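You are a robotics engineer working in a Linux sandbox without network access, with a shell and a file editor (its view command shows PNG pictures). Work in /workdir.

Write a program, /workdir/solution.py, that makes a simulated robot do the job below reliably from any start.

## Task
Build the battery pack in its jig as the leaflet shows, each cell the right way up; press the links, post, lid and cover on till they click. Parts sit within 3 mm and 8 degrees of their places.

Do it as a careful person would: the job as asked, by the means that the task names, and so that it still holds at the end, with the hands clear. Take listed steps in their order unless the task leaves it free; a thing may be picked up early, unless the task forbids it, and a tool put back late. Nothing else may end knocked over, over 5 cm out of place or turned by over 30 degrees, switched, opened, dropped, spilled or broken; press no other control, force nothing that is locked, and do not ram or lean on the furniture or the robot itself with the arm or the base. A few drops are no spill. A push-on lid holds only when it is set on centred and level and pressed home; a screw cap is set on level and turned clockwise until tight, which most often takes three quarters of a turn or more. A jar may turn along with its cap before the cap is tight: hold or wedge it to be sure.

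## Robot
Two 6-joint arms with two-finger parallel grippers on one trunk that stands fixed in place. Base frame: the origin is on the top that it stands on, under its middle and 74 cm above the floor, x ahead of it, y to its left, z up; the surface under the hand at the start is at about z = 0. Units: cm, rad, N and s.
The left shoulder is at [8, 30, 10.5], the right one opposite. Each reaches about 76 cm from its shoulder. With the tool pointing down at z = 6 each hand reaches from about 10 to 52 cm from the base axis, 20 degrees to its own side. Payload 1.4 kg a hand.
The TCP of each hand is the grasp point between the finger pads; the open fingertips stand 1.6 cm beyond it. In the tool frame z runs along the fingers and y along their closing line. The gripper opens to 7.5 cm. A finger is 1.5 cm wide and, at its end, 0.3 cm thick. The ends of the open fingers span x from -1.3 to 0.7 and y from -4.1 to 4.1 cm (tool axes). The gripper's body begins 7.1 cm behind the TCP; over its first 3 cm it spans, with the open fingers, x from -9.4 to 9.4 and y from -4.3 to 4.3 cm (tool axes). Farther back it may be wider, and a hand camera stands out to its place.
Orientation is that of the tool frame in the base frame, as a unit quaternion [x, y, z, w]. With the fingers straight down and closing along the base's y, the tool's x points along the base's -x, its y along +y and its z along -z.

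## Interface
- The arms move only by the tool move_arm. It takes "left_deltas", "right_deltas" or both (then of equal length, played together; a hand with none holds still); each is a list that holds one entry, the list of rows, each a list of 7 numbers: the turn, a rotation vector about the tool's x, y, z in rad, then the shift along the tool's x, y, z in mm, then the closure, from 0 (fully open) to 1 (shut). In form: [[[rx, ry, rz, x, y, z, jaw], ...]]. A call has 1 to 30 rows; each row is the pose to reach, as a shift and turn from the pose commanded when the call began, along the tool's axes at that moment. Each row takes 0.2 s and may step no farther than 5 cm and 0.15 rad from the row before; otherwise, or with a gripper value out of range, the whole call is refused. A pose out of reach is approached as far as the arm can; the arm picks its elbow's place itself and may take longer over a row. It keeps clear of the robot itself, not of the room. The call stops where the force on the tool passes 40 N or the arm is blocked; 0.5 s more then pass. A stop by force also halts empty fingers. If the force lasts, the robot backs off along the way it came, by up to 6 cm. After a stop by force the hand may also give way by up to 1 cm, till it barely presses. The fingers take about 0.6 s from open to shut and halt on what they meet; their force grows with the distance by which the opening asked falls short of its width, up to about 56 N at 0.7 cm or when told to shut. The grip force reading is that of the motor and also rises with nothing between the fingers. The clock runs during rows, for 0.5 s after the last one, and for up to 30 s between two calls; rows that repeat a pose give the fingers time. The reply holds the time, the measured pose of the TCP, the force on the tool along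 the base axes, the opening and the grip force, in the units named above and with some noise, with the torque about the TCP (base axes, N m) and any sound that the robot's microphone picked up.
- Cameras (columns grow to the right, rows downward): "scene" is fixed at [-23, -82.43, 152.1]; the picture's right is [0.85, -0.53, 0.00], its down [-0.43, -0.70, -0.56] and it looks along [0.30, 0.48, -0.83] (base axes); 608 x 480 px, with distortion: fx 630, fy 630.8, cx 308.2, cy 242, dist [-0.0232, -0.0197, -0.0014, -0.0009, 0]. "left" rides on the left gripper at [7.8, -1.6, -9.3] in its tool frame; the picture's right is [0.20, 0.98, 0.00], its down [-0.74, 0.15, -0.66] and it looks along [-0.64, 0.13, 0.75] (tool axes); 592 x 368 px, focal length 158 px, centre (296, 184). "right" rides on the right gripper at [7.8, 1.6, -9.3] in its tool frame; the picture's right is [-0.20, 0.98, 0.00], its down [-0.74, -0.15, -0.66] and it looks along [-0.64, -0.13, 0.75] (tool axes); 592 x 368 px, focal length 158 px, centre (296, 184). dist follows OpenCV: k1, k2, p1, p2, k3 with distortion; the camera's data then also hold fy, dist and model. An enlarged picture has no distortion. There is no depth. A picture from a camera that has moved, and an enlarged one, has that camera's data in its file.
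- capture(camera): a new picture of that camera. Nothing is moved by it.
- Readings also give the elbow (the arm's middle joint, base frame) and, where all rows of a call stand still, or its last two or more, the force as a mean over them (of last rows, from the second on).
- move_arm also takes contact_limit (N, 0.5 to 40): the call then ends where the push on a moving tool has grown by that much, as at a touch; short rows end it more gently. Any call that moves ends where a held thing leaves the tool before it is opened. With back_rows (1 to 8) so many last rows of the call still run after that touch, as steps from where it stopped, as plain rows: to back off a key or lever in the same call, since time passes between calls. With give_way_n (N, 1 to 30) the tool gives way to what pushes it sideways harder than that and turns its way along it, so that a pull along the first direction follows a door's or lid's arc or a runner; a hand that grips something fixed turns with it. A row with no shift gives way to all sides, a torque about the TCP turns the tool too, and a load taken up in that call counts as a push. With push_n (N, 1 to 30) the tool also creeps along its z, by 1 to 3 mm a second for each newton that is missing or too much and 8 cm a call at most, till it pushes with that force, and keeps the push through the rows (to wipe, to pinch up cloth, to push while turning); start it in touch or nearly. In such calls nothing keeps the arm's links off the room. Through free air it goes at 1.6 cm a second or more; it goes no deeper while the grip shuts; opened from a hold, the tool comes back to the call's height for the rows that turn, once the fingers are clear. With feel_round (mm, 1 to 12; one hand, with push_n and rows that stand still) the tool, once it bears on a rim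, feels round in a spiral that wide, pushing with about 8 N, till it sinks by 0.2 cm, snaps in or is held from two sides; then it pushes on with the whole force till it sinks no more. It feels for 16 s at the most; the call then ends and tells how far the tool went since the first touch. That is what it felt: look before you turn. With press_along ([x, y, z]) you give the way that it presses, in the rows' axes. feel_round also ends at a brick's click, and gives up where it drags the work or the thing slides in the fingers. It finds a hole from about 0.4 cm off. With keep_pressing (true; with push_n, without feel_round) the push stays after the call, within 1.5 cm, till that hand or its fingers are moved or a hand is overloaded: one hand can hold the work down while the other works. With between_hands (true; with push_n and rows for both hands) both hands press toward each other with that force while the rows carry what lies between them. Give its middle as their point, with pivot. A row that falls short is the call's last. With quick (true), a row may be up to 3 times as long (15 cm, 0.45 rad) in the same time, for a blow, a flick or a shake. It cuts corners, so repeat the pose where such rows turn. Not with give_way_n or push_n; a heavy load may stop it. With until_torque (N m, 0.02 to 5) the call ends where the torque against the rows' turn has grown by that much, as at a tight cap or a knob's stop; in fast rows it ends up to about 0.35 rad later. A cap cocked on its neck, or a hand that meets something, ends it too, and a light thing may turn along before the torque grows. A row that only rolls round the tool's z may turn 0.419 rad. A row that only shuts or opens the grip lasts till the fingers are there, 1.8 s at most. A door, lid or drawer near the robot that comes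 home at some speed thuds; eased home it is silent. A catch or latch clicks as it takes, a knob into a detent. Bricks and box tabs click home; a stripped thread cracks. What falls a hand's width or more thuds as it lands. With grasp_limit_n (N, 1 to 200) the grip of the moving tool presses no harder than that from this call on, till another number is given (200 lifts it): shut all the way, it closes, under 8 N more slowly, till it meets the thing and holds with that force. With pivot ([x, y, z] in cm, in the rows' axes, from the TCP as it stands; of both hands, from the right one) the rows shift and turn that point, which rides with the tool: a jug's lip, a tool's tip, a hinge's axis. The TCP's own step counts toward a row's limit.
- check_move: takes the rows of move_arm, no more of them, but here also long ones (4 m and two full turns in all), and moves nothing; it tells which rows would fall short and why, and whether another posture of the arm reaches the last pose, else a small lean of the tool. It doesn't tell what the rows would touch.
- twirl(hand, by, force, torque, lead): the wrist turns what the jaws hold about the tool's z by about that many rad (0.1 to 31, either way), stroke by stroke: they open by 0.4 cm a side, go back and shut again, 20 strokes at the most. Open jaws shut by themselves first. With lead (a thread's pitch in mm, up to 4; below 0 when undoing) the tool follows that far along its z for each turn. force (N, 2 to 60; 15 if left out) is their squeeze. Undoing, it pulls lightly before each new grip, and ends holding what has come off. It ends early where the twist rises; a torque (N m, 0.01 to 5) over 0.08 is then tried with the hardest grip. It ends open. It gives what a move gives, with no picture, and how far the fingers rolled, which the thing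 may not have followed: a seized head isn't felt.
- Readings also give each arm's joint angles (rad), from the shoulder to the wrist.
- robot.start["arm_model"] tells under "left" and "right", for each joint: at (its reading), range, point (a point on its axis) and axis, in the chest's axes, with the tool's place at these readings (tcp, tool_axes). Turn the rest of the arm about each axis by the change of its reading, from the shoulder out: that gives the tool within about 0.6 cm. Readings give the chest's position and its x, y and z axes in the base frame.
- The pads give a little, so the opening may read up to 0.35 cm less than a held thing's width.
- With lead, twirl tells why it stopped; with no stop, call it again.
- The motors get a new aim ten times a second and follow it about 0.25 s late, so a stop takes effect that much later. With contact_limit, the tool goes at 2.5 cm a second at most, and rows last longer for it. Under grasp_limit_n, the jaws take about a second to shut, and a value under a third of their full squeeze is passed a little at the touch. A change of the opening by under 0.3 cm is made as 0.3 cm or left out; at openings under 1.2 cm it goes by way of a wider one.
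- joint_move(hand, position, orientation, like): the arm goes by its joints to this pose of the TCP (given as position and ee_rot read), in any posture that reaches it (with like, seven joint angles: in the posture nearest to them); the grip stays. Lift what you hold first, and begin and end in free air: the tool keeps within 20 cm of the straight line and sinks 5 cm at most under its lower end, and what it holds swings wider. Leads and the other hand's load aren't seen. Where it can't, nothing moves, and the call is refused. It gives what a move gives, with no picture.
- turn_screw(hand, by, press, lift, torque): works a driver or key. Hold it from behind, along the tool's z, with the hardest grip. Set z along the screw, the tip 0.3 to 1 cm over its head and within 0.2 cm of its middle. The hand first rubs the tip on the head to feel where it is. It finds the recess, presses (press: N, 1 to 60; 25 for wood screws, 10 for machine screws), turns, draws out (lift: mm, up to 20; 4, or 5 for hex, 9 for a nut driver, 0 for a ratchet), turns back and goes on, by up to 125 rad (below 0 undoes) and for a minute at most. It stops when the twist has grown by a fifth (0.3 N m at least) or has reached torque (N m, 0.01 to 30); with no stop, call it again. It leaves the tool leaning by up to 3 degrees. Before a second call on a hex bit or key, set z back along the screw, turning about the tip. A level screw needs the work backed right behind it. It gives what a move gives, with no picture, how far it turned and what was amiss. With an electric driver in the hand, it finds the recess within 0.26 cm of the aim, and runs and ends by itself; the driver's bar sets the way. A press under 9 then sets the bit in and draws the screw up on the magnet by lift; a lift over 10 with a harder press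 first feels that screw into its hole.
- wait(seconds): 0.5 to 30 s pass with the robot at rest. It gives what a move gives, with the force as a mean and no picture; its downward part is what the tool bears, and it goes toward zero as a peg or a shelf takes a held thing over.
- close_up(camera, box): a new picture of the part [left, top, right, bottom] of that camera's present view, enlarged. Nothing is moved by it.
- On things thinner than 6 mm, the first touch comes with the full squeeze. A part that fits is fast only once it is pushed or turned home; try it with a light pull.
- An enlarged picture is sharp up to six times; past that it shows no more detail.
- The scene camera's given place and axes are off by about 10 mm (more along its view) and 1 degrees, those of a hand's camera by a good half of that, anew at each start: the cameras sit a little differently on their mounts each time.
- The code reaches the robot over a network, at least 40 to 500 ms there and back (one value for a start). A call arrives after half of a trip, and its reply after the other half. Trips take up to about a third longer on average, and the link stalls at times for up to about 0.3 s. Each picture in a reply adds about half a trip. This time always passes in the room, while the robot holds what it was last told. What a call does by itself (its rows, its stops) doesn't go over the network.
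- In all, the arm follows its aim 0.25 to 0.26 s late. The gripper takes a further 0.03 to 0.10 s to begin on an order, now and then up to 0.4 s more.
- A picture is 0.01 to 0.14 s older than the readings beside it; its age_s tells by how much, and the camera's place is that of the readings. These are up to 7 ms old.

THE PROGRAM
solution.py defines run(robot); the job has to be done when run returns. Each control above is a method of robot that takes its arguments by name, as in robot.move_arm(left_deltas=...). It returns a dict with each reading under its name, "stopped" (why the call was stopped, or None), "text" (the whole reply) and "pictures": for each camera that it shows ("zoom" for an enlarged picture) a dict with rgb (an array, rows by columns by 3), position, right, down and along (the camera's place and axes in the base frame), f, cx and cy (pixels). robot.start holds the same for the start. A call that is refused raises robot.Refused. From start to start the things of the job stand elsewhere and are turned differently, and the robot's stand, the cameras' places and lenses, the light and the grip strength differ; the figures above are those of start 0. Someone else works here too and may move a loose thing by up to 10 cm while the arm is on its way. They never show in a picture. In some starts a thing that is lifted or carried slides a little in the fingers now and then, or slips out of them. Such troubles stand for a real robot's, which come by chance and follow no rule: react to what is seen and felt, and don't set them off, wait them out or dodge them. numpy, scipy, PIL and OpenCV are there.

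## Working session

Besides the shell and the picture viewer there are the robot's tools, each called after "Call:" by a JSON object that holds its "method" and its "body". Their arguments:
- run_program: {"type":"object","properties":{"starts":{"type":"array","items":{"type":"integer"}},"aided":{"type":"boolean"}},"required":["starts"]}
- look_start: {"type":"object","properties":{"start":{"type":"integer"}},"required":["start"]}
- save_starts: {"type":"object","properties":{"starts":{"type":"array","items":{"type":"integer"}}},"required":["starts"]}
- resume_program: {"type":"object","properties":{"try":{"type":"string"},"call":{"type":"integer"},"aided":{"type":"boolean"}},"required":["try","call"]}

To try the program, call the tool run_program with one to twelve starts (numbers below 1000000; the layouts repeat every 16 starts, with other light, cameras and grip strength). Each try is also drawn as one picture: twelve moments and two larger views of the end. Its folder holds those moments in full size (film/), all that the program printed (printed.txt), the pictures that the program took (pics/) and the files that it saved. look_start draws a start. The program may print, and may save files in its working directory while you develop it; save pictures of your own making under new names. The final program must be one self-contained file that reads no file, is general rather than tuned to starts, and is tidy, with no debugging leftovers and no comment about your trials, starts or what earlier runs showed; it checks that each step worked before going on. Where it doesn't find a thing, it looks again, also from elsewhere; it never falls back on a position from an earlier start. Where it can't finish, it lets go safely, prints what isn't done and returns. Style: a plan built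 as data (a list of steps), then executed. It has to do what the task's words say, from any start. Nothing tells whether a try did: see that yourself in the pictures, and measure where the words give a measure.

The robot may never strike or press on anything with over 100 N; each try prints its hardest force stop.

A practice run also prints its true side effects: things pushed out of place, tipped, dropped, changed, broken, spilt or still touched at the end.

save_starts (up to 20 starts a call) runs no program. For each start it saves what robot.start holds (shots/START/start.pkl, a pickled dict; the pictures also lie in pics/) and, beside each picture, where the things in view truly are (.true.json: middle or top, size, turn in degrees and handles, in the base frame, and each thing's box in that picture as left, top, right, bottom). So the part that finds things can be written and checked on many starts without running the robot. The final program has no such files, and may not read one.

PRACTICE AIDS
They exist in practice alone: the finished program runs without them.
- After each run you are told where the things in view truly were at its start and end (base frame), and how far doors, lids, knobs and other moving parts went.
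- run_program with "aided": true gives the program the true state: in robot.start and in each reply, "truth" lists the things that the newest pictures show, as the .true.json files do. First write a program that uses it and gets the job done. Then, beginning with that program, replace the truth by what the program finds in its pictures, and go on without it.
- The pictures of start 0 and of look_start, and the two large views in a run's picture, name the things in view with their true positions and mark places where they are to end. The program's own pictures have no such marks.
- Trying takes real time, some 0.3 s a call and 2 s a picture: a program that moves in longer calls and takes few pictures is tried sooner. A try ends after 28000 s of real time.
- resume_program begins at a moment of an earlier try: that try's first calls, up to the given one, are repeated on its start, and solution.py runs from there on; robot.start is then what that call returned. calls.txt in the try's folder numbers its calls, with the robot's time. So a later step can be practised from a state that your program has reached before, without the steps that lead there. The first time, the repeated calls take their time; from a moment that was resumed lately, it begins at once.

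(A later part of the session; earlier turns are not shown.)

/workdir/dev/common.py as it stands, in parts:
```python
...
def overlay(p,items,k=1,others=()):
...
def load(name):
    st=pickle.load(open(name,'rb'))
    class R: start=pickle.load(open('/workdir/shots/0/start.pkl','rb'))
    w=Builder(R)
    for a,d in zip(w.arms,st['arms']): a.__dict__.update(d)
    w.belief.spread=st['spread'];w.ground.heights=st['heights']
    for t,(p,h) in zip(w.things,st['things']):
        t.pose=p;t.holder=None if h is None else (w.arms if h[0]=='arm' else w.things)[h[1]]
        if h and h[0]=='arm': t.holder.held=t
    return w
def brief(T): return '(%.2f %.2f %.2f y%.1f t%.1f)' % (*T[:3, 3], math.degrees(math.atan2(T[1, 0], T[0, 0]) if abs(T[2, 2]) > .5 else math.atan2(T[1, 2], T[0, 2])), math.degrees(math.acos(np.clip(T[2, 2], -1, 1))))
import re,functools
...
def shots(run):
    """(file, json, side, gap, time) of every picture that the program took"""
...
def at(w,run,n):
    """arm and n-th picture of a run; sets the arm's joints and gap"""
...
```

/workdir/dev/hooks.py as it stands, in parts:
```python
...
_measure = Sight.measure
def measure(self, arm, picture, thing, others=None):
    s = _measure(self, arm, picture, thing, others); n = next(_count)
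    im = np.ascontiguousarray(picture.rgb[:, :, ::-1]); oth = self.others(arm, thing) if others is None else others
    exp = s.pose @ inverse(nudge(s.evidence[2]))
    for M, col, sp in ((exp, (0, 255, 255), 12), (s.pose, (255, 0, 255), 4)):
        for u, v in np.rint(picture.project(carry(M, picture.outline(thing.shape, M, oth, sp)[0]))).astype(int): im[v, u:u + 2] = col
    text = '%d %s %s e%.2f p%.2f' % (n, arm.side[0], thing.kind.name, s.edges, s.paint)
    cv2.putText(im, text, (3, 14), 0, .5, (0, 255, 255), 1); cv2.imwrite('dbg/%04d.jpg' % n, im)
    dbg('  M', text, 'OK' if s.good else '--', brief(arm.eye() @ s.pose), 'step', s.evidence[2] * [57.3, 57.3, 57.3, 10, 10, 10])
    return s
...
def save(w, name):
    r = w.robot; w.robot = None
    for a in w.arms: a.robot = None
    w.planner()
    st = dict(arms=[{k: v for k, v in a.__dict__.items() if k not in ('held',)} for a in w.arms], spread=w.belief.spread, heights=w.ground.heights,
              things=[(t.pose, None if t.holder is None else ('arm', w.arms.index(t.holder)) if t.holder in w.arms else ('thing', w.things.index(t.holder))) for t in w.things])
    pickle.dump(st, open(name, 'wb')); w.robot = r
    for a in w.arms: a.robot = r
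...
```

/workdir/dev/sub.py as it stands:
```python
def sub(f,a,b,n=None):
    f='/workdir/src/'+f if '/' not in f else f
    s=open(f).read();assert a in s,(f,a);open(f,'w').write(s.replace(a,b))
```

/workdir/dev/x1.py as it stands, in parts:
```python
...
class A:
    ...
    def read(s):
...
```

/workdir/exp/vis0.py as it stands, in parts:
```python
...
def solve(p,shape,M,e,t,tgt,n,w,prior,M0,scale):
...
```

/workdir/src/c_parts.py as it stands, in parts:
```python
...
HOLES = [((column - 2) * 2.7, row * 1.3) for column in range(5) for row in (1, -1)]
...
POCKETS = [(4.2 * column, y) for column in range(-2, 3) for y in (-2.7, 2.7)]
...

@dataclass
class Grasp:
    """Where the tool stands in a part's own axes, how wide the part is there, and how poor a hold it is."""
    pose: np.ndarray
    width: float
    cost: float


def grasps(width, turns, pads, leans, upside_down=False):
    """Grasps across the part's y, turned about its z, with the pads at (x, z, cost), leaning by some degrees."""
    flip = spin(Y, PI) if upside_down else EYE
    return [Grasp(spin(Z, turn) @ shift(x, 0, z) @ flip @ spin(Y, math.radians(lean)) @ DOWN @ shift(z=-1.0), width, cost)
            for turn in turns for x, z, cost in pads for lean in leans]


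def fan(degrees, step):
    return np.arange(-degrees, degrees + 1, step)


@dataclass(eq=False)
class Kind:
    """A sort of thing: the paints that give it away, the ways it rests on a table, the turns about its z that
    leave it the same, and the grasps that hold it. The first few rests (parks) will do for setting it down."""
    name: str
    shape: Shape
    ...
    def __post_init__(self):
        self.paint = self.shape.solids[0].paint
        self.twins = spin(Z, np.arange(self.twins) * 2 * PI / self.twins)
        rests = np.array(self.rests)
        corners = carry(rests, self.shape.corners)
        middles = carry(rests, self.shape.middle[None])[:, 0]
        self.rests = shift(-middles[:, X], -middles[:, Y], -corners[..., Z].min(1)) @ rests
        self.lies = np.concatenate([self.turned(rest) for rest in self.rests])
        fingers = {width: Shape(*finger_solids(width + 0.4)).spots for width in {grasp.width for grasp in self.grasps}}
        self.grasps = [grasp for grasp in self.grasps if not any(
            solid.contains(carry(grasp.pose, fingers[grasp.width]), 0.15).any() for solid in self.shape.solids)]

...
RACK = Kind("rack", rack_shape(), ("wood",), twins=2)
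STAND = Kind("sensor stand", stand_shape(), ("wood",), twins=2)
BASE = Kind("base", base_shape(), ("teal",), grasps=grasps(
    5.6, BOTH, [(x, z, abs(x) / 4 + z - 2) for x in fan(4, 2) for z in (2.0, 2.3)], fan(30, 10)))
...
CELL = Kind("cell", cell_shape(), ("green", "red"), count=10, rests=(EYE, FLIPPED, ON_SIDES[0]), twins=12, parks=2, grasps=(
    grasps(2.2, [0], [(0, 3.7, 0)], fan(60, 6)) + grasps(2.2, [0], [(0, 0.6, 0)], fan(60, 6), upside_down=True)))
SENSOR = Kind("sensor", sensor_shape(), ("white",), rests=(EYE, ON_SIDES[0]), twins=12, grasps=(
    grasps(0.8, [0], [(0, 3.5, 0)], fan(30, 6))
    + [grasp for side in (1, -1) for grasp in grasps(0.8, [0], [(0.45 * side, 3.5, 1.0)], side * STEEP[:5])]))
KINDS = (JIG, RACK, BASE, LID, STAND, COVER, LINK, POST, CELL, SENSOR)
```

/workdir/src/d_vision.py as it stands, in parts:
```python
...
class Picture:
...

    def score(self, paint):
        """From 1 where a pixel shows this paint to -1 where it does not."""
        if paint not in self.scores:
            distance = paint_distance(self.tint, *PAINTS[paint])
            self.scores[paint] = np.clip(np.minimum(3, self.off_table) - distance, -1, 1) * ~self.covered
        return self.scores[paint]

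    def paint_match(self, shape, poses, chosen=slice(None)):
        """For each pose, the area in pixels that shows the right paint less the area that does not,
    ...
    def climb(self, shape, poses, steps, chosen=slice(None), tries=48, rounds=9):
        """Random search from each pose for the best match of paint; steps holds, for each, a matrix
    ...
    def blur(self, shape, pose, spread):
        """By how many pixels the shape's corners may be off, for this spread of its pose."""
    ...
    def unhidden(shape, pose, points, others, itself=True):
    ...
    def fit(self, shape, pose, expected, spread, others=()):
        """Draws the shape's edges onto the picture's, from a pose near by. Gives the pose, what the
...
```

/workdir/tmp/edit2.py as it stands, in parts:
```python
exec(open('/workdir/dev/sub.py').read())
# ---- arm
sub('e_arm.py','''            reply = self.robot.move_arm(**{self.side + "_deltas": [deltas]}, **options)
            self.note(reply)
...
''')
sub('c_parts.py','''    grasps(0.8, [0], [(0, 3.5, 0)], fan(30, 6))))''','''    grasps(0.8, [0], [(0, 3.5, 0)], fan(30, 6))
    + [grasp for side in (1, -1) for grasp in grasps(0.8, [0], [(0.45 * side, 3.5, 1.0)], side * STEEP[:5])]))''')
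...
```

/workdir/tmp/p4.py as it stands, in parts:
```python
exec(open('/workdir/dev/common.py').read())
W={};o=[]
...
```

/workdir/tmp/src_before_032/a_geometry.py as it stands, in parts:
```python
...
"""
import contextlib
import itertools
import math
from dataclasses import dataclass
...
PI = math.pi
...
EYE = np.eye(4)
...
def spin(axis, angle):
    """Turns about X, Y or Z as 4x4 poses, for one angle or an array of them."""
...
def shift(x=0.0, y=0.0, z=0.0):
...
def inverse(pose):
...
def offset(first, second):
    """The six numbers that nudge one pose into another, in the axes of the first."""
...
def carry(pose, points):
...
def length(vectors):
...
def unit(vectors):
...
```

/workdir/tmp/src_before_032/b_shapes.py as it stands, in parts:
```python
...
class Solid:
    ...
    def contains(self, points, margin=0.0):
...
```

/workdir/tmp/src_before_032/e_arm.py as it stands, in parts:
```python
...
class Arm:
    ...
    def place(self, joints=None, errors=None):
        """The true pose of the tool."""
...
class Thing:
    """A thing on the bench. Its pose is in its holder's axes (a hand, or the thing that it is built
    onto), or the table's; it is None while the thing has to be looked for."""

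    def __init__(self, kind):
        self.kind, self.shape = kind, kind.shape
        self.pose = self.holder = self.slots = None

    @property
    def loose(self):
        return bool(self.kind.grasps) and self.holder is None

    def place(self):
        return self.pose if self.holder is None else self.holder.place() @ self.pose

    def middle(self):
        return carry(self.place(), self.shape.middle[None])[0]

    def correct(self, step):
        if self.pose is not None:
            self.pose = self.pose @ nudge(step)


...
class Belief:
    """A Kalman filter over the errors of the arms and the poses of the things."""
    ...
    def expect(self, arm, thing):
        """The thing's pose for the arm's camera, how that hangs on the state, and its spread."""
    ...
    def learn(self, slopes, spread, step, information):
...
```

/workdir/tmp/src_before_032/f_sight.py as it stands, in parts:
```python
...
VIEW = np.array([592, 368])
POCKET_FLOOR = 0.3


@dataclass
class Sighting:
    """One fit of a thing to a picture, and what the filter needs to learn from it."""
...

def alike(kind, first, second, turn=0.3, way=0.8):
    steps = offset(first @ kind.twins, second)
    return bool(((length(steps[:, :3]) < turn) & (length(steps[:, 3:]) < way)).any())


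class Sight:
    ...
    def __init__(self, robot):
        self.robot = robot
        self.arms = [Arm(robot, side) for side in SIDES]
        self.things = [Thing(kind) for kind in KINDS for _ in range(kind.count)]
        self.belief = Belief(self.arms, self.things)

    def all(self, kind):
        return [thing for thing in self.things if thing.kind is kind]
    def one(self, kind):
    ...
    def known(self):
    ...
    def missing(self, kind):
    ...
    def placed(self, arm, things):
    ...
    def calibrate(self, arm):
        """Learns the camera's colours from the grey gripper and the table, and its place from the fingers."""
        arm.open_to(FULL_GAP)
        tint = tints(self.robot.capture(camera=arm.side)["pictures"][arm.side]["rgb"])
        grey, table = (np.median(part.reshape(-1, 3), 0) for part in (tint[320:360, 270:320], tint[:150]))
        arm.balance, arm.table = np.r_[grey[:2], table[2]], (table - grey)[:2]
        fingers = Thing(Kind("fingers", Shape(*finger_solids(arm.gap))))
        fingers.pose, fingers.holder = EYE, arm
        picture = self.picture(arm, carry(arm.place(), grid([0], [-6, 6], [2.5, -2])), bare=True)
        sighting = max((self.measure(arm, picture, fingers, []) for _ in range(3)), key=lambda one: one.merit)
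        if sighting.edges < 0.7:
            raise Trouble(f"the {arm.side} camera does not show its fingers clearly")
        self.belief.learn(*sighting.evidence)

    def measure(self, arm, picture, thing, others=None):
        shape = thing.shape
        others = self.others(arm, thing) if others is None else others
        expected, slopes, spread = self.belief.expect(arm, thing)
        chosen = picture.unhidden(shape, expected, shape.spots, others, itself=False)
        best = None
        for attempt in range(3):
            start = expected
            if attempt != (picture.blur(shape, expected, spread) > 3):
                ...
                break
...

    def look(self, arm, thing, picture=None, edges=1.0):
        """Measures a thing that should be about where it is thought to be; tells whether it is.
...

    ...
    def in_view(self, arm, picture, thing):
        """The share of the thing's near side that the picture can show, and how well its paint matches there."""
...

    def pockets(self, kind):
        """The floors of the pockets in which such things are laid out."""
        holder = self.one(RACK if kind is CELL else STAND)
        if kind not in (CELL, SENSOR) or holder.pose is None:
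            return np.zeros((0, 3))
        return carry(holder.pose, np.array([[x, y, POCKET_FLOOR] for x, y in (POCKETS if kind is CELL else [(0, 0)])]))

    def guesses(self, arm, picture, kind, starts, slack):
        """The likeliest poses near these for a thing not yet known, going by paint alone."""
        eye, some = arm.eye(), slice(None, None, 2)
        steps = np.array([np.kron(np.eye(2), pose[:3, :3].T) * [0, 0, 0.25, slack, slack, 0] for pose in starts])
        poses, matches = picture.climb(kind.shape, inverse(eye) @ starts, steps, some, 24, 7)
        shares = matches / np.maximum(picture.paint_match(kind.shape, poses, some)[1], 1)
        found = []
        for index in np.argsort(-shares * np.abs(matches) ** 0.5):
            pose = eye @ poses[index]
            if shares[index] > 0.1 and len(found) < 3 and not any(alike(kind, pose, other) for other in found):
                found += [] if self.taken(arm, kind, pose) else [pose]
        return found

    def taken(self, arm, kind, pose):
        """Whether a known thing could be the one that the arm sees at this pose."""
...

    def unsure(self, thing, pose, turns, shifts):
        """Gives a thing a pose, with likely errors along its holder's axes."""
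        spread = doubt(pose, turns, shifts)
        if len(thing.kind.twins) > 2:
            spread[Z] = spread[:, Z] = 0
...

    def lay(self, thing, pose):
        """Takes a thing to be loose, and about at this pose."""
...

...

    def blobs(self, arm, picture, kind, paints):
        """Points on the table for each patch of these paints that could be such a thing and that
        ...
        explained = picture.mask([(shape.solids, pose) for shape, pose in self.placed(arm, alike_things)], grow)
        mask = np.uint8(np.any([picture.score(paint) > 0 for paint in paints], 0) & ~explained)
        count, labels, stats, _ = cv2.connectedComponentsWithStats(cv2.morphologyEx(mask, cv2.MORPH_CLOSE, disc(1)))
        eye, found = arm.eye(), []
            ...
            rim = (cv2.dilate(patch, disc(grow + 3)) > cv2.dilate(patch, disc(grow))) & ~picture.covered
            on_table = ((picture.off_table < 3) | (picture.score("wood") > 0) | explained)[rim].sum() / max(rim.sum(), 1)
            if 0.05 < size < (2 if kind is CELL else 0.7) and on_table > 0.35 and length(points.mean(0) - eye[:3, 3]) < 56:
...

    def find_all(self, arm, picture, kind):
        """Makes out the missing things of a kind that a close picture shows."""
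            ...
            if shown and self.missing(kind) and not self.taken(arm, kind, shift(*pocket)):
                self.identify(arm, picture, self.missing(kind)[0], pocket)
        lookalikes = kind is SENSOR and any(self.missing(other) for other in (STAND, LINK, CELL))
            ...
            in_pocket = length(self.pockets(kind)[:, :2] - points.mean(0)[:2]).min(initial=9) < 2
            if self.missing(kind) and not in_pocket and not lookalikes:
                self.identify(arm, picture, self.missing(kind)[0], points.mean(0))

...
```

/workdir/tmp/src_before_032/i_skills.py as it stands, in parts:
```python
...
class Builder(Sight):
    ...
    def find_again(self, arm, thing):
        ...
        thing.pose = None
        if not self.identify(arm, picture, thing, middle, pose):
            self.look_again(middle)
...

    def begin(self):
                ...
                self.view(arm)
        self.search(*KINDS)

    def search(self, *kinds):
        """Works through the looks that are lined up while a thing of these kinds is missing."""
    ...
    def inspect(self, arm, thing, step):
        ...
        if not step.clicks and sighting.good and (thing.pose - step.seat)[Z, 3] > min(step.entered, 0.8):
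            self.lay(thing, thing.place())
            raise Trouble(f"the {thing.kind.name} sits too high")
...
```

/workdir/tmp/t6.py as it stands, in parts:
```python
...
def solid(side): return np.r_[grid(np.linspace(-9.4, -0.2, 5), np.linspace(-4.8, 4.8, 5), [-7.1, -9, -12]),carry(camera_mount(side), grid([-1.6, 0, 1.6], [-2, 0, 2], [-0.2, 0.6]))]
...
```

```bash
cd /workdir && python3 - <<'E'
exec(open('dev/sub.py').read())
# ---- vision
sub('d_vision.py','''np.clip(np.minimum(3, self.off_table) - distance, -1, 1) * ~self.covered
''','''np.clip(np.minimum(3, self.off_table) - distance, -1, 1)
''')
sub('d_vision.py','''    def score(self, paint):''','''    def without(self, placed):
        """The same picture with some more solids covered."""
        rest = copy.copy(self)
        rest.covered = self.covered | self.mask(placed)
        return rest

    def score(self, paint):''')
sub('a_geometry.py','import contextlib\n','import contextlib\nimport copy\n')
sub('e_arm.py','''    onto), or the table's; it is None while the thing has to be looked for."""
''','''    onto), or the table's; it is None while the thing has to be looked for. A thing that has fallen onto
    others lies askew."""
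''')
sub('e_arm.py','''        self.pose = self.holder = self.slots = None
''','''        self.pose = self.holder = self.slots = None
        self.askew = False
''')
s=open('src/f_sight.py').read()
def cut(s,a,b,new): i=s.index(a);j=s.index(b,i);return s[:i]+new+s[j:]
s=cut(s,'@dataclass\nclass Sighting','def alike','''@dataclass
class Sighting:
    """One fit of a thing to a picture, what the filter needs to learn from it, and the guess that it began with."""
    pose: np.ndarray
    edges: float
    paint: float
    evidence: tuple
    guess: np.ndarray
    askew: bool

    @property
    def merit(self):
        return self.edges + 0.5 * self.paint - 0.08 * self.askew

    @property
    def good(self):
        return self.edges > 0.62 and self.paint > -0.1 and self.merit > 0.85


def best_of(sightings):
    return max(sightings, key=lambda sighting: sighting.merit, default=None)


''')
s=s.replace('''        self.belief = Belief(self.arms, self.things)
''','''        self.belief = Belief(self.arms, self.things)
        self.at_work = False
''')
s=s.replace('''max((self.measure(arm, picture, fingers, []) for _ in range(3)), key=lambda one: one.merit)''','''best_of(self.measure(arm, picture, fingers, []) for _ in range(3))''')
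s=cut(s,'    def measure(','    def look(','''    def measure(self, arm, picture, thing, others=None, hint=None):
        """Fits a thing to a picture, from a hint, from where it is expected, or from where its paint matches."""
        shape, sightings = thing.shape, []
        others = self.others(arm, thing) if others is None else others
        expected, slopes, spread = self.belief.expect(arm, thing)
        chosen = picture.unhidden(shape, expected, shape.spots, others, itself=False)
        for attempt in range(3):
            start = expected if hint is None else hint
            if attempt != (hint is None and picture.blur(shape, expected, spread) > 3):
                start = picture.climb(shape, expected[None], np.linalg.cholesky(spread)[None], chosen)[0][0]
            pose, information, edges = picture.fit(shape, start, expected, spread, others)
            match, whole = picture.paint_match(shape, pose, picture.unhidden(shape, pose, shape.spots, others))
            step = offset(expected, pose)
            likely = step @ np.linalg.solve(spread, step) < 45
            sightings.append(Sighting(pose, edges * likely, match / max(whole, 1), (slopes, spread, step, information),
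                                      thing.pose, thing.askew))
            best = best_of(sightings)
            if best.edges > 0.8 or (attempt and best.paint < 0):
                break
        return best

''')
s=cut(s,'    def guesses(','    def taken(','''    def guesses(self, arm, picture, kind, starts, turns, shifts):
        """The likeliest poses near these for a thing not yet known, going by paint alone. Its likely turns
        are about the table's axes; its likely shifts are the columns of a matrix."""
        eye, shape, some = arm.eye(), kind.shape, slice(None, None, 2)
        starts = starts[np.argsort(-picture.paint_match(shape, inverse(eye) @ starts, some)[0])[:36]]
        steps, back = np.zeros((len(starts), 6, 6)), np.swapaxes(starts[:, :3, :3], 1, 2)
        steps[:, :3, :3], steps[:, 3:, 3:] = back * turns, back @ shifts
        steps[:, 3:, :3] = np.cross(shape.middle, steps[:, :3, :3], axisb=1, axisc=1)
        poses, matches = picture.climb(shape, inverse(eye) @ starts, steps, some, 24, 7)
        shares = matches / np.maximum(picture.paint_match(shape, poses, some)[1], 1)
        found = []
        for index in np.argsort(-shares * np.abs(matches) ** 0.5):
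            pose = eye @ poses[index]
            if shares[index] > 0.1 and len(found) < 3 and not any(alike(kind, pose, other) for other in found):
                found += [] if self.taken(arm, kind, pose) else [pose]
        return found

    def resting_guesses(self, arm, picture, kind, spot):
        """Guesses for a thing that stands in a pocket or rests on the table."""
        pockets = [pocket for pocket in self.pockets(kind) if length(pocket[:2] - spot[:2]) < 1.5]
        if pockets:
            starts, slack = shift(*pockets[0]) @ kind.rests[:-1], 0.15
        else:
            starts, slack = shift(*spot[:2]) @ kind.lies, 0.5 + 0.1 * kind.shape.radius
        return self.guesses(arm, picture, kind, starts, (0, 0, 0.25), np.diag([slack, slack, 0]))

    def askew_guesses(self, arm, picture, kind, spot):
        """Guesses for a thing that lies tilted or raised somewhere on the line of sight to a spot."""
        eye = arm.eye()[:3, 3]
        sight, slack = unit(spot - eye), 0.3 + 0.1 * kind.shape.radius
        tilted = (TILTS[:, None] @ kind.lies).reshape(-1, 4, 4)
        tilted[:, :3, 3] -= carry(tilted, kind.shape.middle[None])[:, 0]
        heights = PERCHES[:, None] - carry(tilted, kind.shape.corners)[..., Z].min(1)
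        starts = shift(*(eye + sight * (heights.T[..., None] - eye[Z]) / sight[Z]).T) @ tilted
        picture = picture.without([(shape.solids, pose) for shape, pose in self.placed(arm, self.known()) if shape is kind.shape])
        shifts = slack * np.eye(3) + (1 - slack / 2) * np.outer(sight, sight)
        return self.guesses(arm, picture, kind, starts.reshape(-1, 4, 4), (0.22,) * 3, shifts)

''')
s=cut(s,'    def lay(','    def blobs(','''    def lay(self, thing, pose, askew=False):
        """Takes a thing to be loose, and about at this pose. A round one that lies askew is rolled till its y is level."""
        thing.holder, thing.askew = None, askew
        if askew:
            roll = math.atan2(pose[Z, Y], pose[Z, X]) * thing.kind.round
            self.unsure(thing, pose @ spin(Z, roll), (0.12,) * 3, (0.5,) * 3)
        else:
            self.unsure(thing, pose, (0.004, 0.004, 0.12), (0.5, 0.5, 0.03))

    def try_out(self, arm, picture, thing, guess, askew, hint=None):
        """Measures a missing thing as if it were known to be about at this pose."""
        self.lay(thing, guess, askew)
        sighting = self.measure(arm, picture, thing, hint=hint)
        sighting.edges *= self.in_view(arm, picture, thing)[0] > 0.45
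        thing.pose = None
        return sighting

    def identify(self, arm, picture, thing, spot, anyhow, hunch=None):
        """Tries to make out a missing thing about a spot, if need be lying anyhow; tells whether it did.
        A thing whose ends differ has to fit clearly better one way round than the other."""
        kind = thing.kind
        tried = [] if hunch is None else [self.try_out(arm, picture, thing, hunch, thing.askew)]
        for guess in self.resting_guesses(arm, picture, kind, spot):
            if not any(alike(kind, guess, one.guess) and not one.askew for one in tried):
                tried.append(self.try_out(arm, picture, thing, guess, False))
        if anyhow and not any(one.merit > 1.1 for one in tried):
            tried += [self.try_out(arm, picture, thing, guess, True) for guess in self.askew_guesses(arm, picture, kind, spot)]
        best = best_of(one for one in tried if one.good)
        if best and len(kind.twins) == 1 and (hunch is None or not alike(kind, hunch, best.guess)):
            turned = self.try_out(arm, picture, thing, best.guess @ spin(Z, PI), best.askew, best.pose @ spin(Z, PI))
            best = best_of([best, turned]) if abs(best.merit - turned.merit) > 0.05 else None
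        if best and best.good and not self.taken(arm, kind, arm.eye() @ best.pose):
            self.lay(thing, best.guess, best.askew)
            self.belief.learn(*best.evidence)
        return thing.pose is not None

''')
s=s.replace('''        mask = np.uint8(np.any([picture.score(paint) > 0 for paint in paints], 0) & ~explained)
''','''        ground = (picture.off_table < 3) | (picture.score("wood") > 0) | picture.mask(
            [(shape.solids, pose) for shape, pose in self.placed(arm, self.known())], grow)
        mask = np.uint8(np.any([picture.score(paint) > 0 for paint in paints], 0) & ~explained & ~picture.covered)
''')
s=s.replace('''((picture.off_table < 3) | (picture.score("wood") > 0) | explained)[rim].sum()''','''ground[rim].sum()''')
s=s.replace('self.identify(arm, picture, self.missing(kind)[0], pocket)','self.identify(arm, picture, self.missing(kind)[0], pocket, False)')
s=s.replace('''            if self.missing(kind) and not in_pocket and not lookalikes:
                self.identify(arm, picture, self.missing(kind)[0], points.mean(0))''','''            if self.missing(kind) and not lookalikes and (self.at_work or not in_pocket):
                self.identify(arm, picture, self.missing(kind)[0], points.mean(0), self.at_work)''')
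s=s.replace('''POCKET_FLOOR = 0.3
''','''POCKET_FLOOR = 0.3
# How a fallen thing may be tilted out of a rest, and how high its lowest point may lie.
TILTS = np.r_[[EYE], spin(X, [-0.4, 0.4]), spin(Y, [-0.4, 0.4])]
PERCHES = np.array([0.3, 1.5, 4.0])
''')
s=s.replace('if len(thing.kind.twins) > 2:','if thing.kind.round:')
open('src/f_sight.py','w').write(s)
sub('c_parts.py','''        self.paint = self.shape.solids[0].paint
''','''        self.paint, self.round = self.shape.solids[0].paint, self.twins > 2
''')
sub('c_parts.py','''    grasps(2.2, [0], [(0, 3.7, 0)], fan(60, 6)) + grasps(2.2, [0], [(0, 0.6, 0)], fan(60, 6), upside_down=True)))''','''    grasps(2.2, [0], [(0, 3.7, 0)], fan(60, 6)) + grasps(2.2, [0], [(0, 0.6, 0)], fan(60, 6), upside_down=True)
    + grasps(2.2, [0], [(0, 2.15, 0), (0, 0.9, 0.5), (0, 3.4, 0.5)], (-105, -90, -75, 75, 90, 105))))''')
sub('i_skills.py','self.identify(arm, picture, thing, middle, pose)','self.identify(arm, picture, thing, middle, self.at_work, pose)')
sub('i_skills.py','''        self.search(*KINDS)
''','''        self.search(*KINDS)
        self.at_work = True
''')
sub('i_skills.py','self.lay(thing, thing.place())','self.lay(thing, thing.place(), askew=True)')
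sub('/workdir/dev/hooks.py','def measure(self, arm, picture, thing, others=None):\n    s = _measure(self, arm, picture, thing, others)','def measure(self, arm, picture, thing, others=None, hint=None):\n    s = _measure(self, arm, picture, thing, others, hint)')
sub('/workdir/dev/hooks.py',"s.edges, s.paint)\n","s.edges, s.paint) + ' askew' * thing.askew\n")
sub('/workdir/dev/hooks.py',"spread=w.belief.spread,","spread=w.belief.spread, askew=[t.askew for t in w.things],")
sub('/workdir/dev/common.py',"    return w\n","    for t,a in zip(w.things,st.get('askew',[])): t.askew=a\n    return w\n")
E
grep -n "RECOVER\|left the tool" runs/029_start{64,65,73,77}/out.txt | grep -v TEXT | cut -c1-90
```

```text
runs/029_start64/out.txt:349:  P l t397.6 n25 [21.51 31.38 12.16] off [-59.73 356.62   8.0
runs/029_start64/out.txt:350:RECOVER 1
runs/029_start64/out.txt:493:  P l t577.9 n15 [25.58 26.22  8.81] off [-33.44 248.46 -23.8
runs/029_start64/out.txt:494:RECOVER 2
runs/029_start64/out.txt:1358:RECOVER 3
runs/029_start64/out.txt:1361:RECOVER 4
runs/029_start65/out.txt:189:  P l t215.3 n8 [30.11  2.37 11.35] off [20.23  3.93 64.25] w
runs/029_start65/out.txt:190:RECOVER 1
runs/029_start65/out.txt:1508:RECOVER 2
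runs/029_start65/out.txt:1511:RECOVER 3
runs/029_start73/out.txt:199:RECOVER 1
runs/029_start73/out.txt:270:RECOVER 2
runs/029_start73/out.txt:371:RECOVER 3
runs/029_start73/out.txt:453:RECOVER 4
runs/029_start73/out.txt:480:  P r t586.1 n22 [ 30.69 -33.89  11.13] off [ -0.47 -10.55  6
runs/029_start73/out.txt:481:RECOVER 5
runs/029_start73/out.txt:1556:RECOVER 6
runs/029_start73/out.txt:1559:RECOVER 7
runs/029_start77/out.txt:374:  P r t363.3 n5 [28.71 -2.98  8.15] off [-1.11 -1.45 -0.27] w
runs/029_start77/out.txt:375:RECOVER 1
runs/029_start77/out.txt:675:  P r t938.5 n23 [ 30.39 -12.74  14.31] off [ 15.2  167.14  2
runs/029_start77/out.txt:676:RECOVER 2
runs/029_start77/out.txt:1555:RECOVER 3
runs/029_start77/out.txt:1558:RECOVER 4
```

```bash
cd /workdir && cat > tmp/s1.py <<'E'
exec(open('/workdir/dev/common.py').read())
ims=[]
for run,st,t0,kind,where in (('64',2,578,CELL,[(26.2,26,2.5)]),('65',1,216,BASE,[(34,3.9,3.5)]),('73',5,587,BASE,[(32.3,-36.6,4.1)]),('77',2,939,CELL,[(32.1,-3.9,2.5),(31.9,-11,2.5)])):
    run='runs/029_start'+run
    def fresh():
        w=load(run+'/trouble_%02d.pkl'%st);w.at_work=True
        for a in w.arms:
            if a.held: a.held.pose=a.held.holder=None;a.held=None
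        return w
    w=fresh();print(run,'missing',[t.kind.name for t in w.things if t.pose is None])
    S=shots(run);whole=[n for n,s in enumerate(S) if s[4]>t0 and 'zoom' not in s[0]][:12]
    for n,n2 in zip(whole,whole[1:]):
        w=fresh();arm,p=at(w,run,n)
        for t in w.known():
            if not t.kind.grasps and length(t.middle()-arm.eye()[:3,3])<45 and w.in_view(arm,p,t)[0]>.5: w.look(arm,t,p)
        B=w.blobs(arm,p,kind,kind.clues);txt='%d %s blobs %s'%(n,arm.side[0],[b.mean(0)[:2].round(0).tolist() for b in B]);t=time.time()
        for k in range(n+1,n2):
            miss=w.missing(kind)
            if not miss: break
            arm,p=at(w,run,k);w.find_all(arm,p,kind)
            for m in miss:
                if m.pose is not None:
                    s=w.measure(arm,p,m);txt+=' | %d FOUND %s %s %s e%.2f p%.2f'%(k,m.middle().round(1),brief(m.pose)[-14:],m.askew,s.edges,s.paint)
                    ims.append(overlay(p,[(m.shape,s.pose)],1,w.others(arm,m)))
        print('  ',txt,'%.1fs'%(time.time()-t))
ims=[cv2.resize(i,None,fx=.6,fy=.6,interpolation=cv2.INTER_AREA) for i in ims[::max(1,len(ims)//16)][:16]]
while len(ims)%4: ims.append(ims[0]*0)
cv2.imwrite('tmp/a.png',np.vstack([np.hstack(ims[i:i+4]) for i in range(0,len(ims),4)]))
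E
python3 tmp/s1.py
```

```text
runs/029_start64 missing ['cell']
   129 l blobs [[25.0, 25.0], [15.0, 64.0]] | 130 FOUND [25.  25.   2.5]  y69.3 t103.6) True e0.76 p0.61 2.4s
   132 l blobs [[25.0, 25.0]] 1.7s
   134 l blobs [[25.0, 25.0], [15.0, 59.0]] | 135 FOUND [25.1 25.   2.4]  y68.6 t103.7) True e0.76 p0.59 1.8s
   137 l blobs [[25.0, 25.0]] | 138 FOUND [26.  25.9  0.3] 0 y77.5 t88.0) True e0.78 p0.65 1.3s
   139 l blobs [[25.0, 25.0]] | 140 FOUND [25.1 25.   2.6]  y67.9 t106.1) True e0.80 p0.66 1.0s
   141 l blobs [[25.0, 26.0], [15.0, 65.0], [17.0, 86.0]] | 142 FOUND [25.  25.   2.6]  y69.2 t104.5) True e0.81 p0.82 1.2s
   145 l blobs [[26.0, 26.0], [24.0, 24.0]] | 146 FOUND [24.1 24.4  1.4]  y72.6 t113.5) True e0.61 p0.71 1.2s
   148 l blobs [[25.0, 25.0]] 1.0s
   150 l blobs [] 0.0s
   151 l blobs [[25.0, 26.0], [14.0, 64.0], [17.0, 85.0]] 2.9s
   155 l blobs [[26.0, 26.0]] 1.4s
runs/029_start65 missing ['base']
   79 r blobs [[34.0, -1.0], [31.0, 7.0]] 11.4s
   82 l blobs [[33.0, 5.0]] | 84 FOUND [33.9  4.4  3.5]  y-69.4 t14.2) True e0.80 p0.92 3.4s
   85 l blobs [[33.0, 4.0]] 0.2s
   89 r blobs [[33.0, 3.0]] | 93 FOUND [33.9  4.4  3.6]  y-69.6 t13.8) True e0.85 p0.91 3.2s
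   94 l blobs [[33.0, 5.0]] | 95 FOUND [34.   4.5  3.5]  y-69.5 t14.0) True e0.80 p0.89 3.3s
   96 r blobs [[34.0, 1.0]] | 99 FOUND [33.9  4.5  3.5]  y-69.3 t15.6) True e0.80 p0.89 3.2s
   100 l blobs [[34.0, 3.0]] | 103 FOUND [33.9  4.4  3.5]  y-69.4 t13.7) True e0.86 p0.92 3.4s
   104 l blobs [] 0.1s
   107 l blobs [[33.0, 6.0]] | 109 FOUND [34.   4.4  3.4]  y-69.4 t14.6) True e0.81 p0.88 3.5s
   110 r blobs [[34.0, 3.0]] 3.6s
   113 l blobs [[34.0, 5.0]] 4.2s
runs/029_start73 missing ['base']
   94 r blobs [[28.0, -37.0]] 2.4s
   97 r blobs [[29.0, -35.0]] | 98 FOUND [ 29.8 -36.    4. ] 7 y134.1 t0.3) True e0.82 p0.88 3.1s
   99 r blobs [[30.0, -36.0]] 3.0s
   101 r blobs [[29.0, -35.0]] | 102 FOUND [ 29.6 -35.8   4.1] 3 y134.2 t0.8) True e0.80 p0.92 2.9s
   103 r blobs [[29.0, -35.0]] | 105 FOUND [ 29.9 -35.9   4.1] 8 y134.3 t0.4) True e0.84 p0.83 3.1s
   106 r blobs [[29.0, -35.0]] 3.5s
   110 r blobs [[29.0, -35.0]] | 112 FOUND [ 29.7 -36.    4.2] 0 y134.2 t0.5) True e0.78 p0.97 5.0s
   113 r blobs [[27.0, -33.0]] 3.2s
   118 r blobs [[29.0, -36.0]] | 123 FOUND [ 29.9 -35.9   4.2] 2 y134.0 t0.3) True e0.83 p0.86 4.1s
   124 r blobs [[29.0, -35.0]] | 126 FOUND [ 30.  -36.    4.1] 3 y134.3 t0.5) True e0.82 p0.98 3.2s
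   127 r blobs [[30.0, -36.0]] | 129 FOUND [ 29.7 -36.    4.2] 0 y134.3 t0.6) True e0.86 p0.90 3.7s
runs/029_start77 missing ['cell', 'cell']
   225 r blobs [[29.0, -9.0], [29.0, -3.0]] | 226 FOUND [30.7 -9.   1.1]  y-75.3 t90.0) False e0.68 p0.90 2.7s
   228 r blobs [[29.0, -3.0]] 1.5s
   230 l blobs [[29.0, -10.0]] 0.0s
   231 r blobs [[30.0, -2.0], [30.0, -10.0]] | 233 FOUND [30.1 -2.3  2.7] 5 y16.1 t89.3) True e0.73 p0.67 | 233 FOUND [29.9 -9.6  3.5]  y-70.5 t64.9) True e0.68 p0.91 6.6s
   235 r blobs [[29.0, -9.0], [29.0, -3.0]] | 236 FOUND [30.6 -8.8  1.1]  y-74.8 t90.0) False e0.78 p0.78 2.8s
   238 l blobs [[29.0, -10.0]] 0.0s
   239 r blobs [[29.0, -3.0]] 1.4s
   241 r blobs [[30.0, -2.0], [30.0, -10.0]] | 243 FOUND [30.1 -2.4  2.6] 9 y15.8 t90.0) True e0.74 p0.67 | 243 FOUND [ 29.6 -10.2   1.1]  y-76.6 t90.0) False e0.93 p0.44 4.8s
   245 r blobs [[29.0, -9.0], [29.0, -3.0]] | 246 FOUND [29.6 -9.5  2.7]  y-75.0 t89.9) True e1.00 p0.93 4.5s
   248 l blobs [[29.0, -9.0]] 1.8s
   250 r blobs [[29.0, -3.0]] 2.7s
```

View /workdir/tmp/a.png

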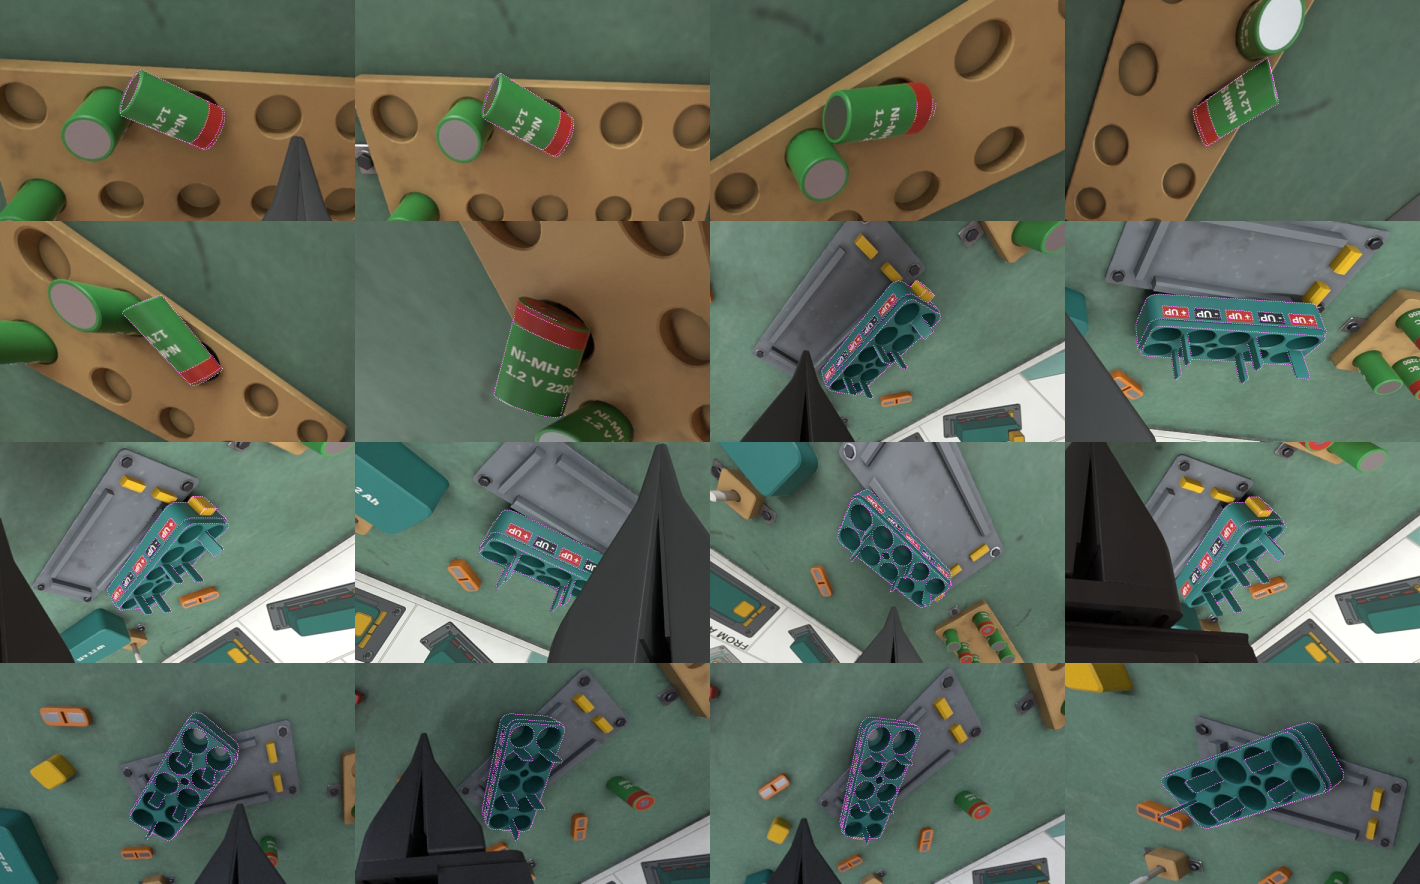

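```bash
cd /workdir && python3 - <<'E'
exec(open('dev/sub.py').read())
s=open('src/f_sight.py').read()
def cut(s,a,b,new): i=s.index(a);j=s.index(b,i);return s[:i]+new+s[j:]
s=cut(s,'    def pockets(','    def guesses(','''    def pockets(self, kind):
        """The floors of the pockets in which such things can stand."""
        floors = [np.zeros((0, 3))]
        for wanted, owner, places in ((CELL, RACK, POCKETS), (CELL, BASE, HOLES), (SENSOR, STAND, [(0, 0)])):
            holder = self.one(owner)
            if kind is wanted and holder.pose is not None and not holder.loose:
                floors.append(carry(holder.place(), np.array([[x, y, POCKET_FLOOR] for x, y in places])))
        return np.concatenate(floors)

    def buried(self, kind, pose):
        """Whether a thing at this pose would reach into the table or, outside of pockets, into a known thing."""
        spots = carry(pose, kind.shape.spots)
        inside = spots[:, Z] < -0.4
        for other in self.known():
            own = carry(inverse(other.place()), spots)
            inside |= np.any([solid.contains(own, -0.25) for solid in other.shape.solids], 0)
        beside = (length(spots[:, None, :2] - self.pockets(kind)[:, :2]) > 1.5).all(1)
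        return (inside & beside).mean() > 0.03

''')
s=s.replace('''                found += [] if self.taken(arm, kind, pose) else [pose]
''','''                found += [] if self.taken(arm, kind, pose) or self.buried(kind, pose) else [pose]
''')
s=s.replace('''        thing.pose = None
        return sighting

''','''        thing.pose = None
        if askew and self.buried(thing.kind, arm.eye() @ sighting.pose):
            sighting.edges = 0
        return sighting

''')
s=s.replace('''            tried += [self.try_out(arm, picture, thing, guess, True) for guess in self.askew_guesses(arm, picture, kind, spot)]
''','''            for guess in self.askew_guesses(arm, picture, kind, spot):
                rough = self.try_out(arm, picture, thing, guess, True)
                tried += [rough, self.try_out(arm, picture, thing, arm.eye() @ rough.pose, True)]
''')
open('src/f_sight.py','w').write(s)
E
python3 tmp/s1.py
```

```text
runs/029_start64 missing ['cell']
   129 l blobs [[25.0, 25.0], [15.0, 64.0]] | 130 FOUND [25.  25.   2.5]  y69.3 t103.6) True e0.77 p0.61 2.6s
   132 l blobs [[25.0, 25.0]] | 133 FOUND [25.  25.   2.5]  y68.1 t104.4) True e0.85 p0.38 1.8s
   134 l blobs [[25.0, 25.0], [15.0, 59.0]] | 135 FOUND [25.1 25.   2.3]  y68.4 t104.3) True e0.81 p0.59 1.8s
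   137 l blobs [[25.0, 25.0]] | 138 FOUND [25.1 25.   2.3]  y68.2 t104.1) True e0.86 p0.45 2.3s
   139 l blobs [[25.0, 25.0]] | 140 FOUND [25.1 25.   2.4]  y68.0 t106.3) True e0.86 p0.64 1.7s
   141 l blobs [[25.0, 26.0], [15.0, 65.0], [17.0, 86.0]] | 142 FOUND [25.  25.1  2.6]  y70.7 t102.4) True e0.79 p0.82 2.0s
   145 l blobs [[26.0, 26.0], [24.0, 24.0]] | 146 FOUND [25.  25.   2.4]  y67.6 t104.7) True e0.74 p0.56 2.7s
   148 l blobs [[25.0, 25.0]] | 149 FOUND [25.  25.   2.5]  y68.2 t104.5) True e0.83 p0.33 2.8s
   150 l blobs [] 0.0s
   151 l blobs [[25.0, 26.0], [14.0, 64.0], [17.0, 85.0]] | 152 FOUND [25.  25.   2.6]  y68.0 t105.0) True e0.84 p0.76 1.6s
   155 l blobs [[26.0, 26.0]] | 156 FOUND [25.1 25.   2.5]  y67.9 t107.2) True e0.73 p0.60 1.8s
runs/029_start65 missing ['base']
   79 r blobs [[34.0, -1.0], [31.0, 7.0]] | 81 FOUND [33.9  4.4  3.6]  y-69.4 t13.9) True e0.86 p0.91 17.3s
   82 l blobs [[33.0, 5.0]] | 84 FOUND [33.9  4.4  3.5]  y-69.4 t14.2) True e0.81 p0.92 5.3s
   85 l blobs [[33.0, 4.0]] 0.1s
   89 r blobs [[33.0, 3.0]] | 93 FOUND [33.9  4.4  3.6]  y-69.5 t13.7) True e0.85 p0.91 5.7s
   94 l blobs [[33.0, 5.0]] | 95 FOUND [34.   4.5  3.5]  y-69.5 t14.0) True e0.80 p0.89 5.5s
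   96 r blobs [[34.0, 1.0]] | 99 FOUND [33.9  4.5  3.5]  y-69.2 t15.4) True e0.80 p0.89 5.3s
   100 l blobs [[34.0, 3.0]] | 103 FOUND [33.9  4.4  3.5]  y-69.4 t13.7) True e0.87 p0.92 4.5s
   104 l blobs [] 0.1s
   107 l blobs [[33.0, 6.0]] 5.2s
   110 r blobs [[34.0, 3.0]] | 112 FOUND [33.9  4.4  3.6]  y-69.3 t13.8) True e0.90 p0.80 5.0s
   113 l blobs [[34.0, 5.0]] | 114 FOUND [34.   4.5  3.6]  y-69.5 t14.4) True e0.79 p0.94 6.2s
runs/029_start73 missing ['base']
   94 r blobs [[28.0, -37.0]] 4.3s
   97 r blobs [[29.0, -35.0]] | 98 FOUND [ 29.9 -36.    4. ] 5 y134.1 t0.4) True e0.82 p0.88 5.3s
   99 r blobs [[30.0, -36.0]] | 100 FOUND [ 29.9 -36.    4.1] 2 y134.0 t0.3) True e0.82 p0.63 5.7s
   101 r blobs [[29.0, -35.0]] | 102 FOUND [ 29.6 -35.9   4.1] 1 y134.1 t0.7) True e0.80 p0.92 4.8s
   103 r blobs [[29.0, -35.0]] | 105 FOUND [ 29.9 -35.9   4.1] 8 y134.3 t0.4) True e0.84 p0.83 5.7s
   106 r blobs [[29.0, -35.0]] 5.1s
   110 r blobs [[29.0, -35.0]] | 112 FOUND [ 29.7 -36.    4.2] 1 y134.2 t0.5) True e0.77 p0.96 5.3s
   113 r blobs [[27.0, -33.0]] 4.9s
   118 r blobs [[29.0, -36.0]] 5.2s
   124 r blobs [[29.0, -35.0]] | 126 FOUND [ 29.9 -35.9   4.2] 1 y134.2 t0.3) True e0.79 p0.97 5.4s
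   127 r blobs [[30.0, -36.0]] | 129 FOUND [ 29.8 -36.    4.2] 9 y134.2 t0.6) True e0.85 p0.89 4.9s
runs/029_start77 missing ['cell', 'cell']
   225 r blobs [[29.0, -9.0], [29.0, -3.0]] | 226 FOUND [29.7 -9.5  2.6]  y-75.3 t89.5) True e1.00 p0.94 5.1s
   228 r blobs [[29.0, -3.0]] 1.9s
   230 l blobs [[29.0, -10.0]] 0.0s
   231 r blobs [[30.0, -2.0], [30.0, -10.0]] | 232 FOUND [29.7 -9.4  2.6]  y-75.1 t91.0) True e0.85 p0.38 | 233 FOUND [30.1 -2.4  2.5] 6 y15.5 t91.4) True e0.77 p0.66 5.6s
   235 r blobs [[29.0, -9.0], [29.0, -3.0]] | 236 FOUND [29.7 -9.5  2.6]  y-75.4 t89.4) True e1.00 p0.92 4.9s
   238 l blobs [[29.0, -10.0]] 0.0s
   239 r blobs [[29.0, -3.0]] 2.2s
   241 r blobs [[30.0, -2.0], [30.0, -10.0]] | 242 FOUND [29.7 -9.4  2.6]  y-75.3 t91.2) True e0.84 p0.39 | 243 FOUND [30.1 -2.4  2.5] 7 y15.4 t91.5) True e0.76 p0.68 6.6s
   245 r blobs [[29.0, -9.0], [29.0, -3.0]] | 246 FOUND [29.6 -9.5  2.6]  y-75.4 t89.2) True e1.00 p0.92 | 246 FOUND [30.2 -2.3  2.3] 7 y15.7 t88.2) True e0.86 p0.27 3.7s
   248 l blobs [[29.0, -9.0]] 2.1s
   250 r blobs [[29.0, -3.0]] 2.2s
```

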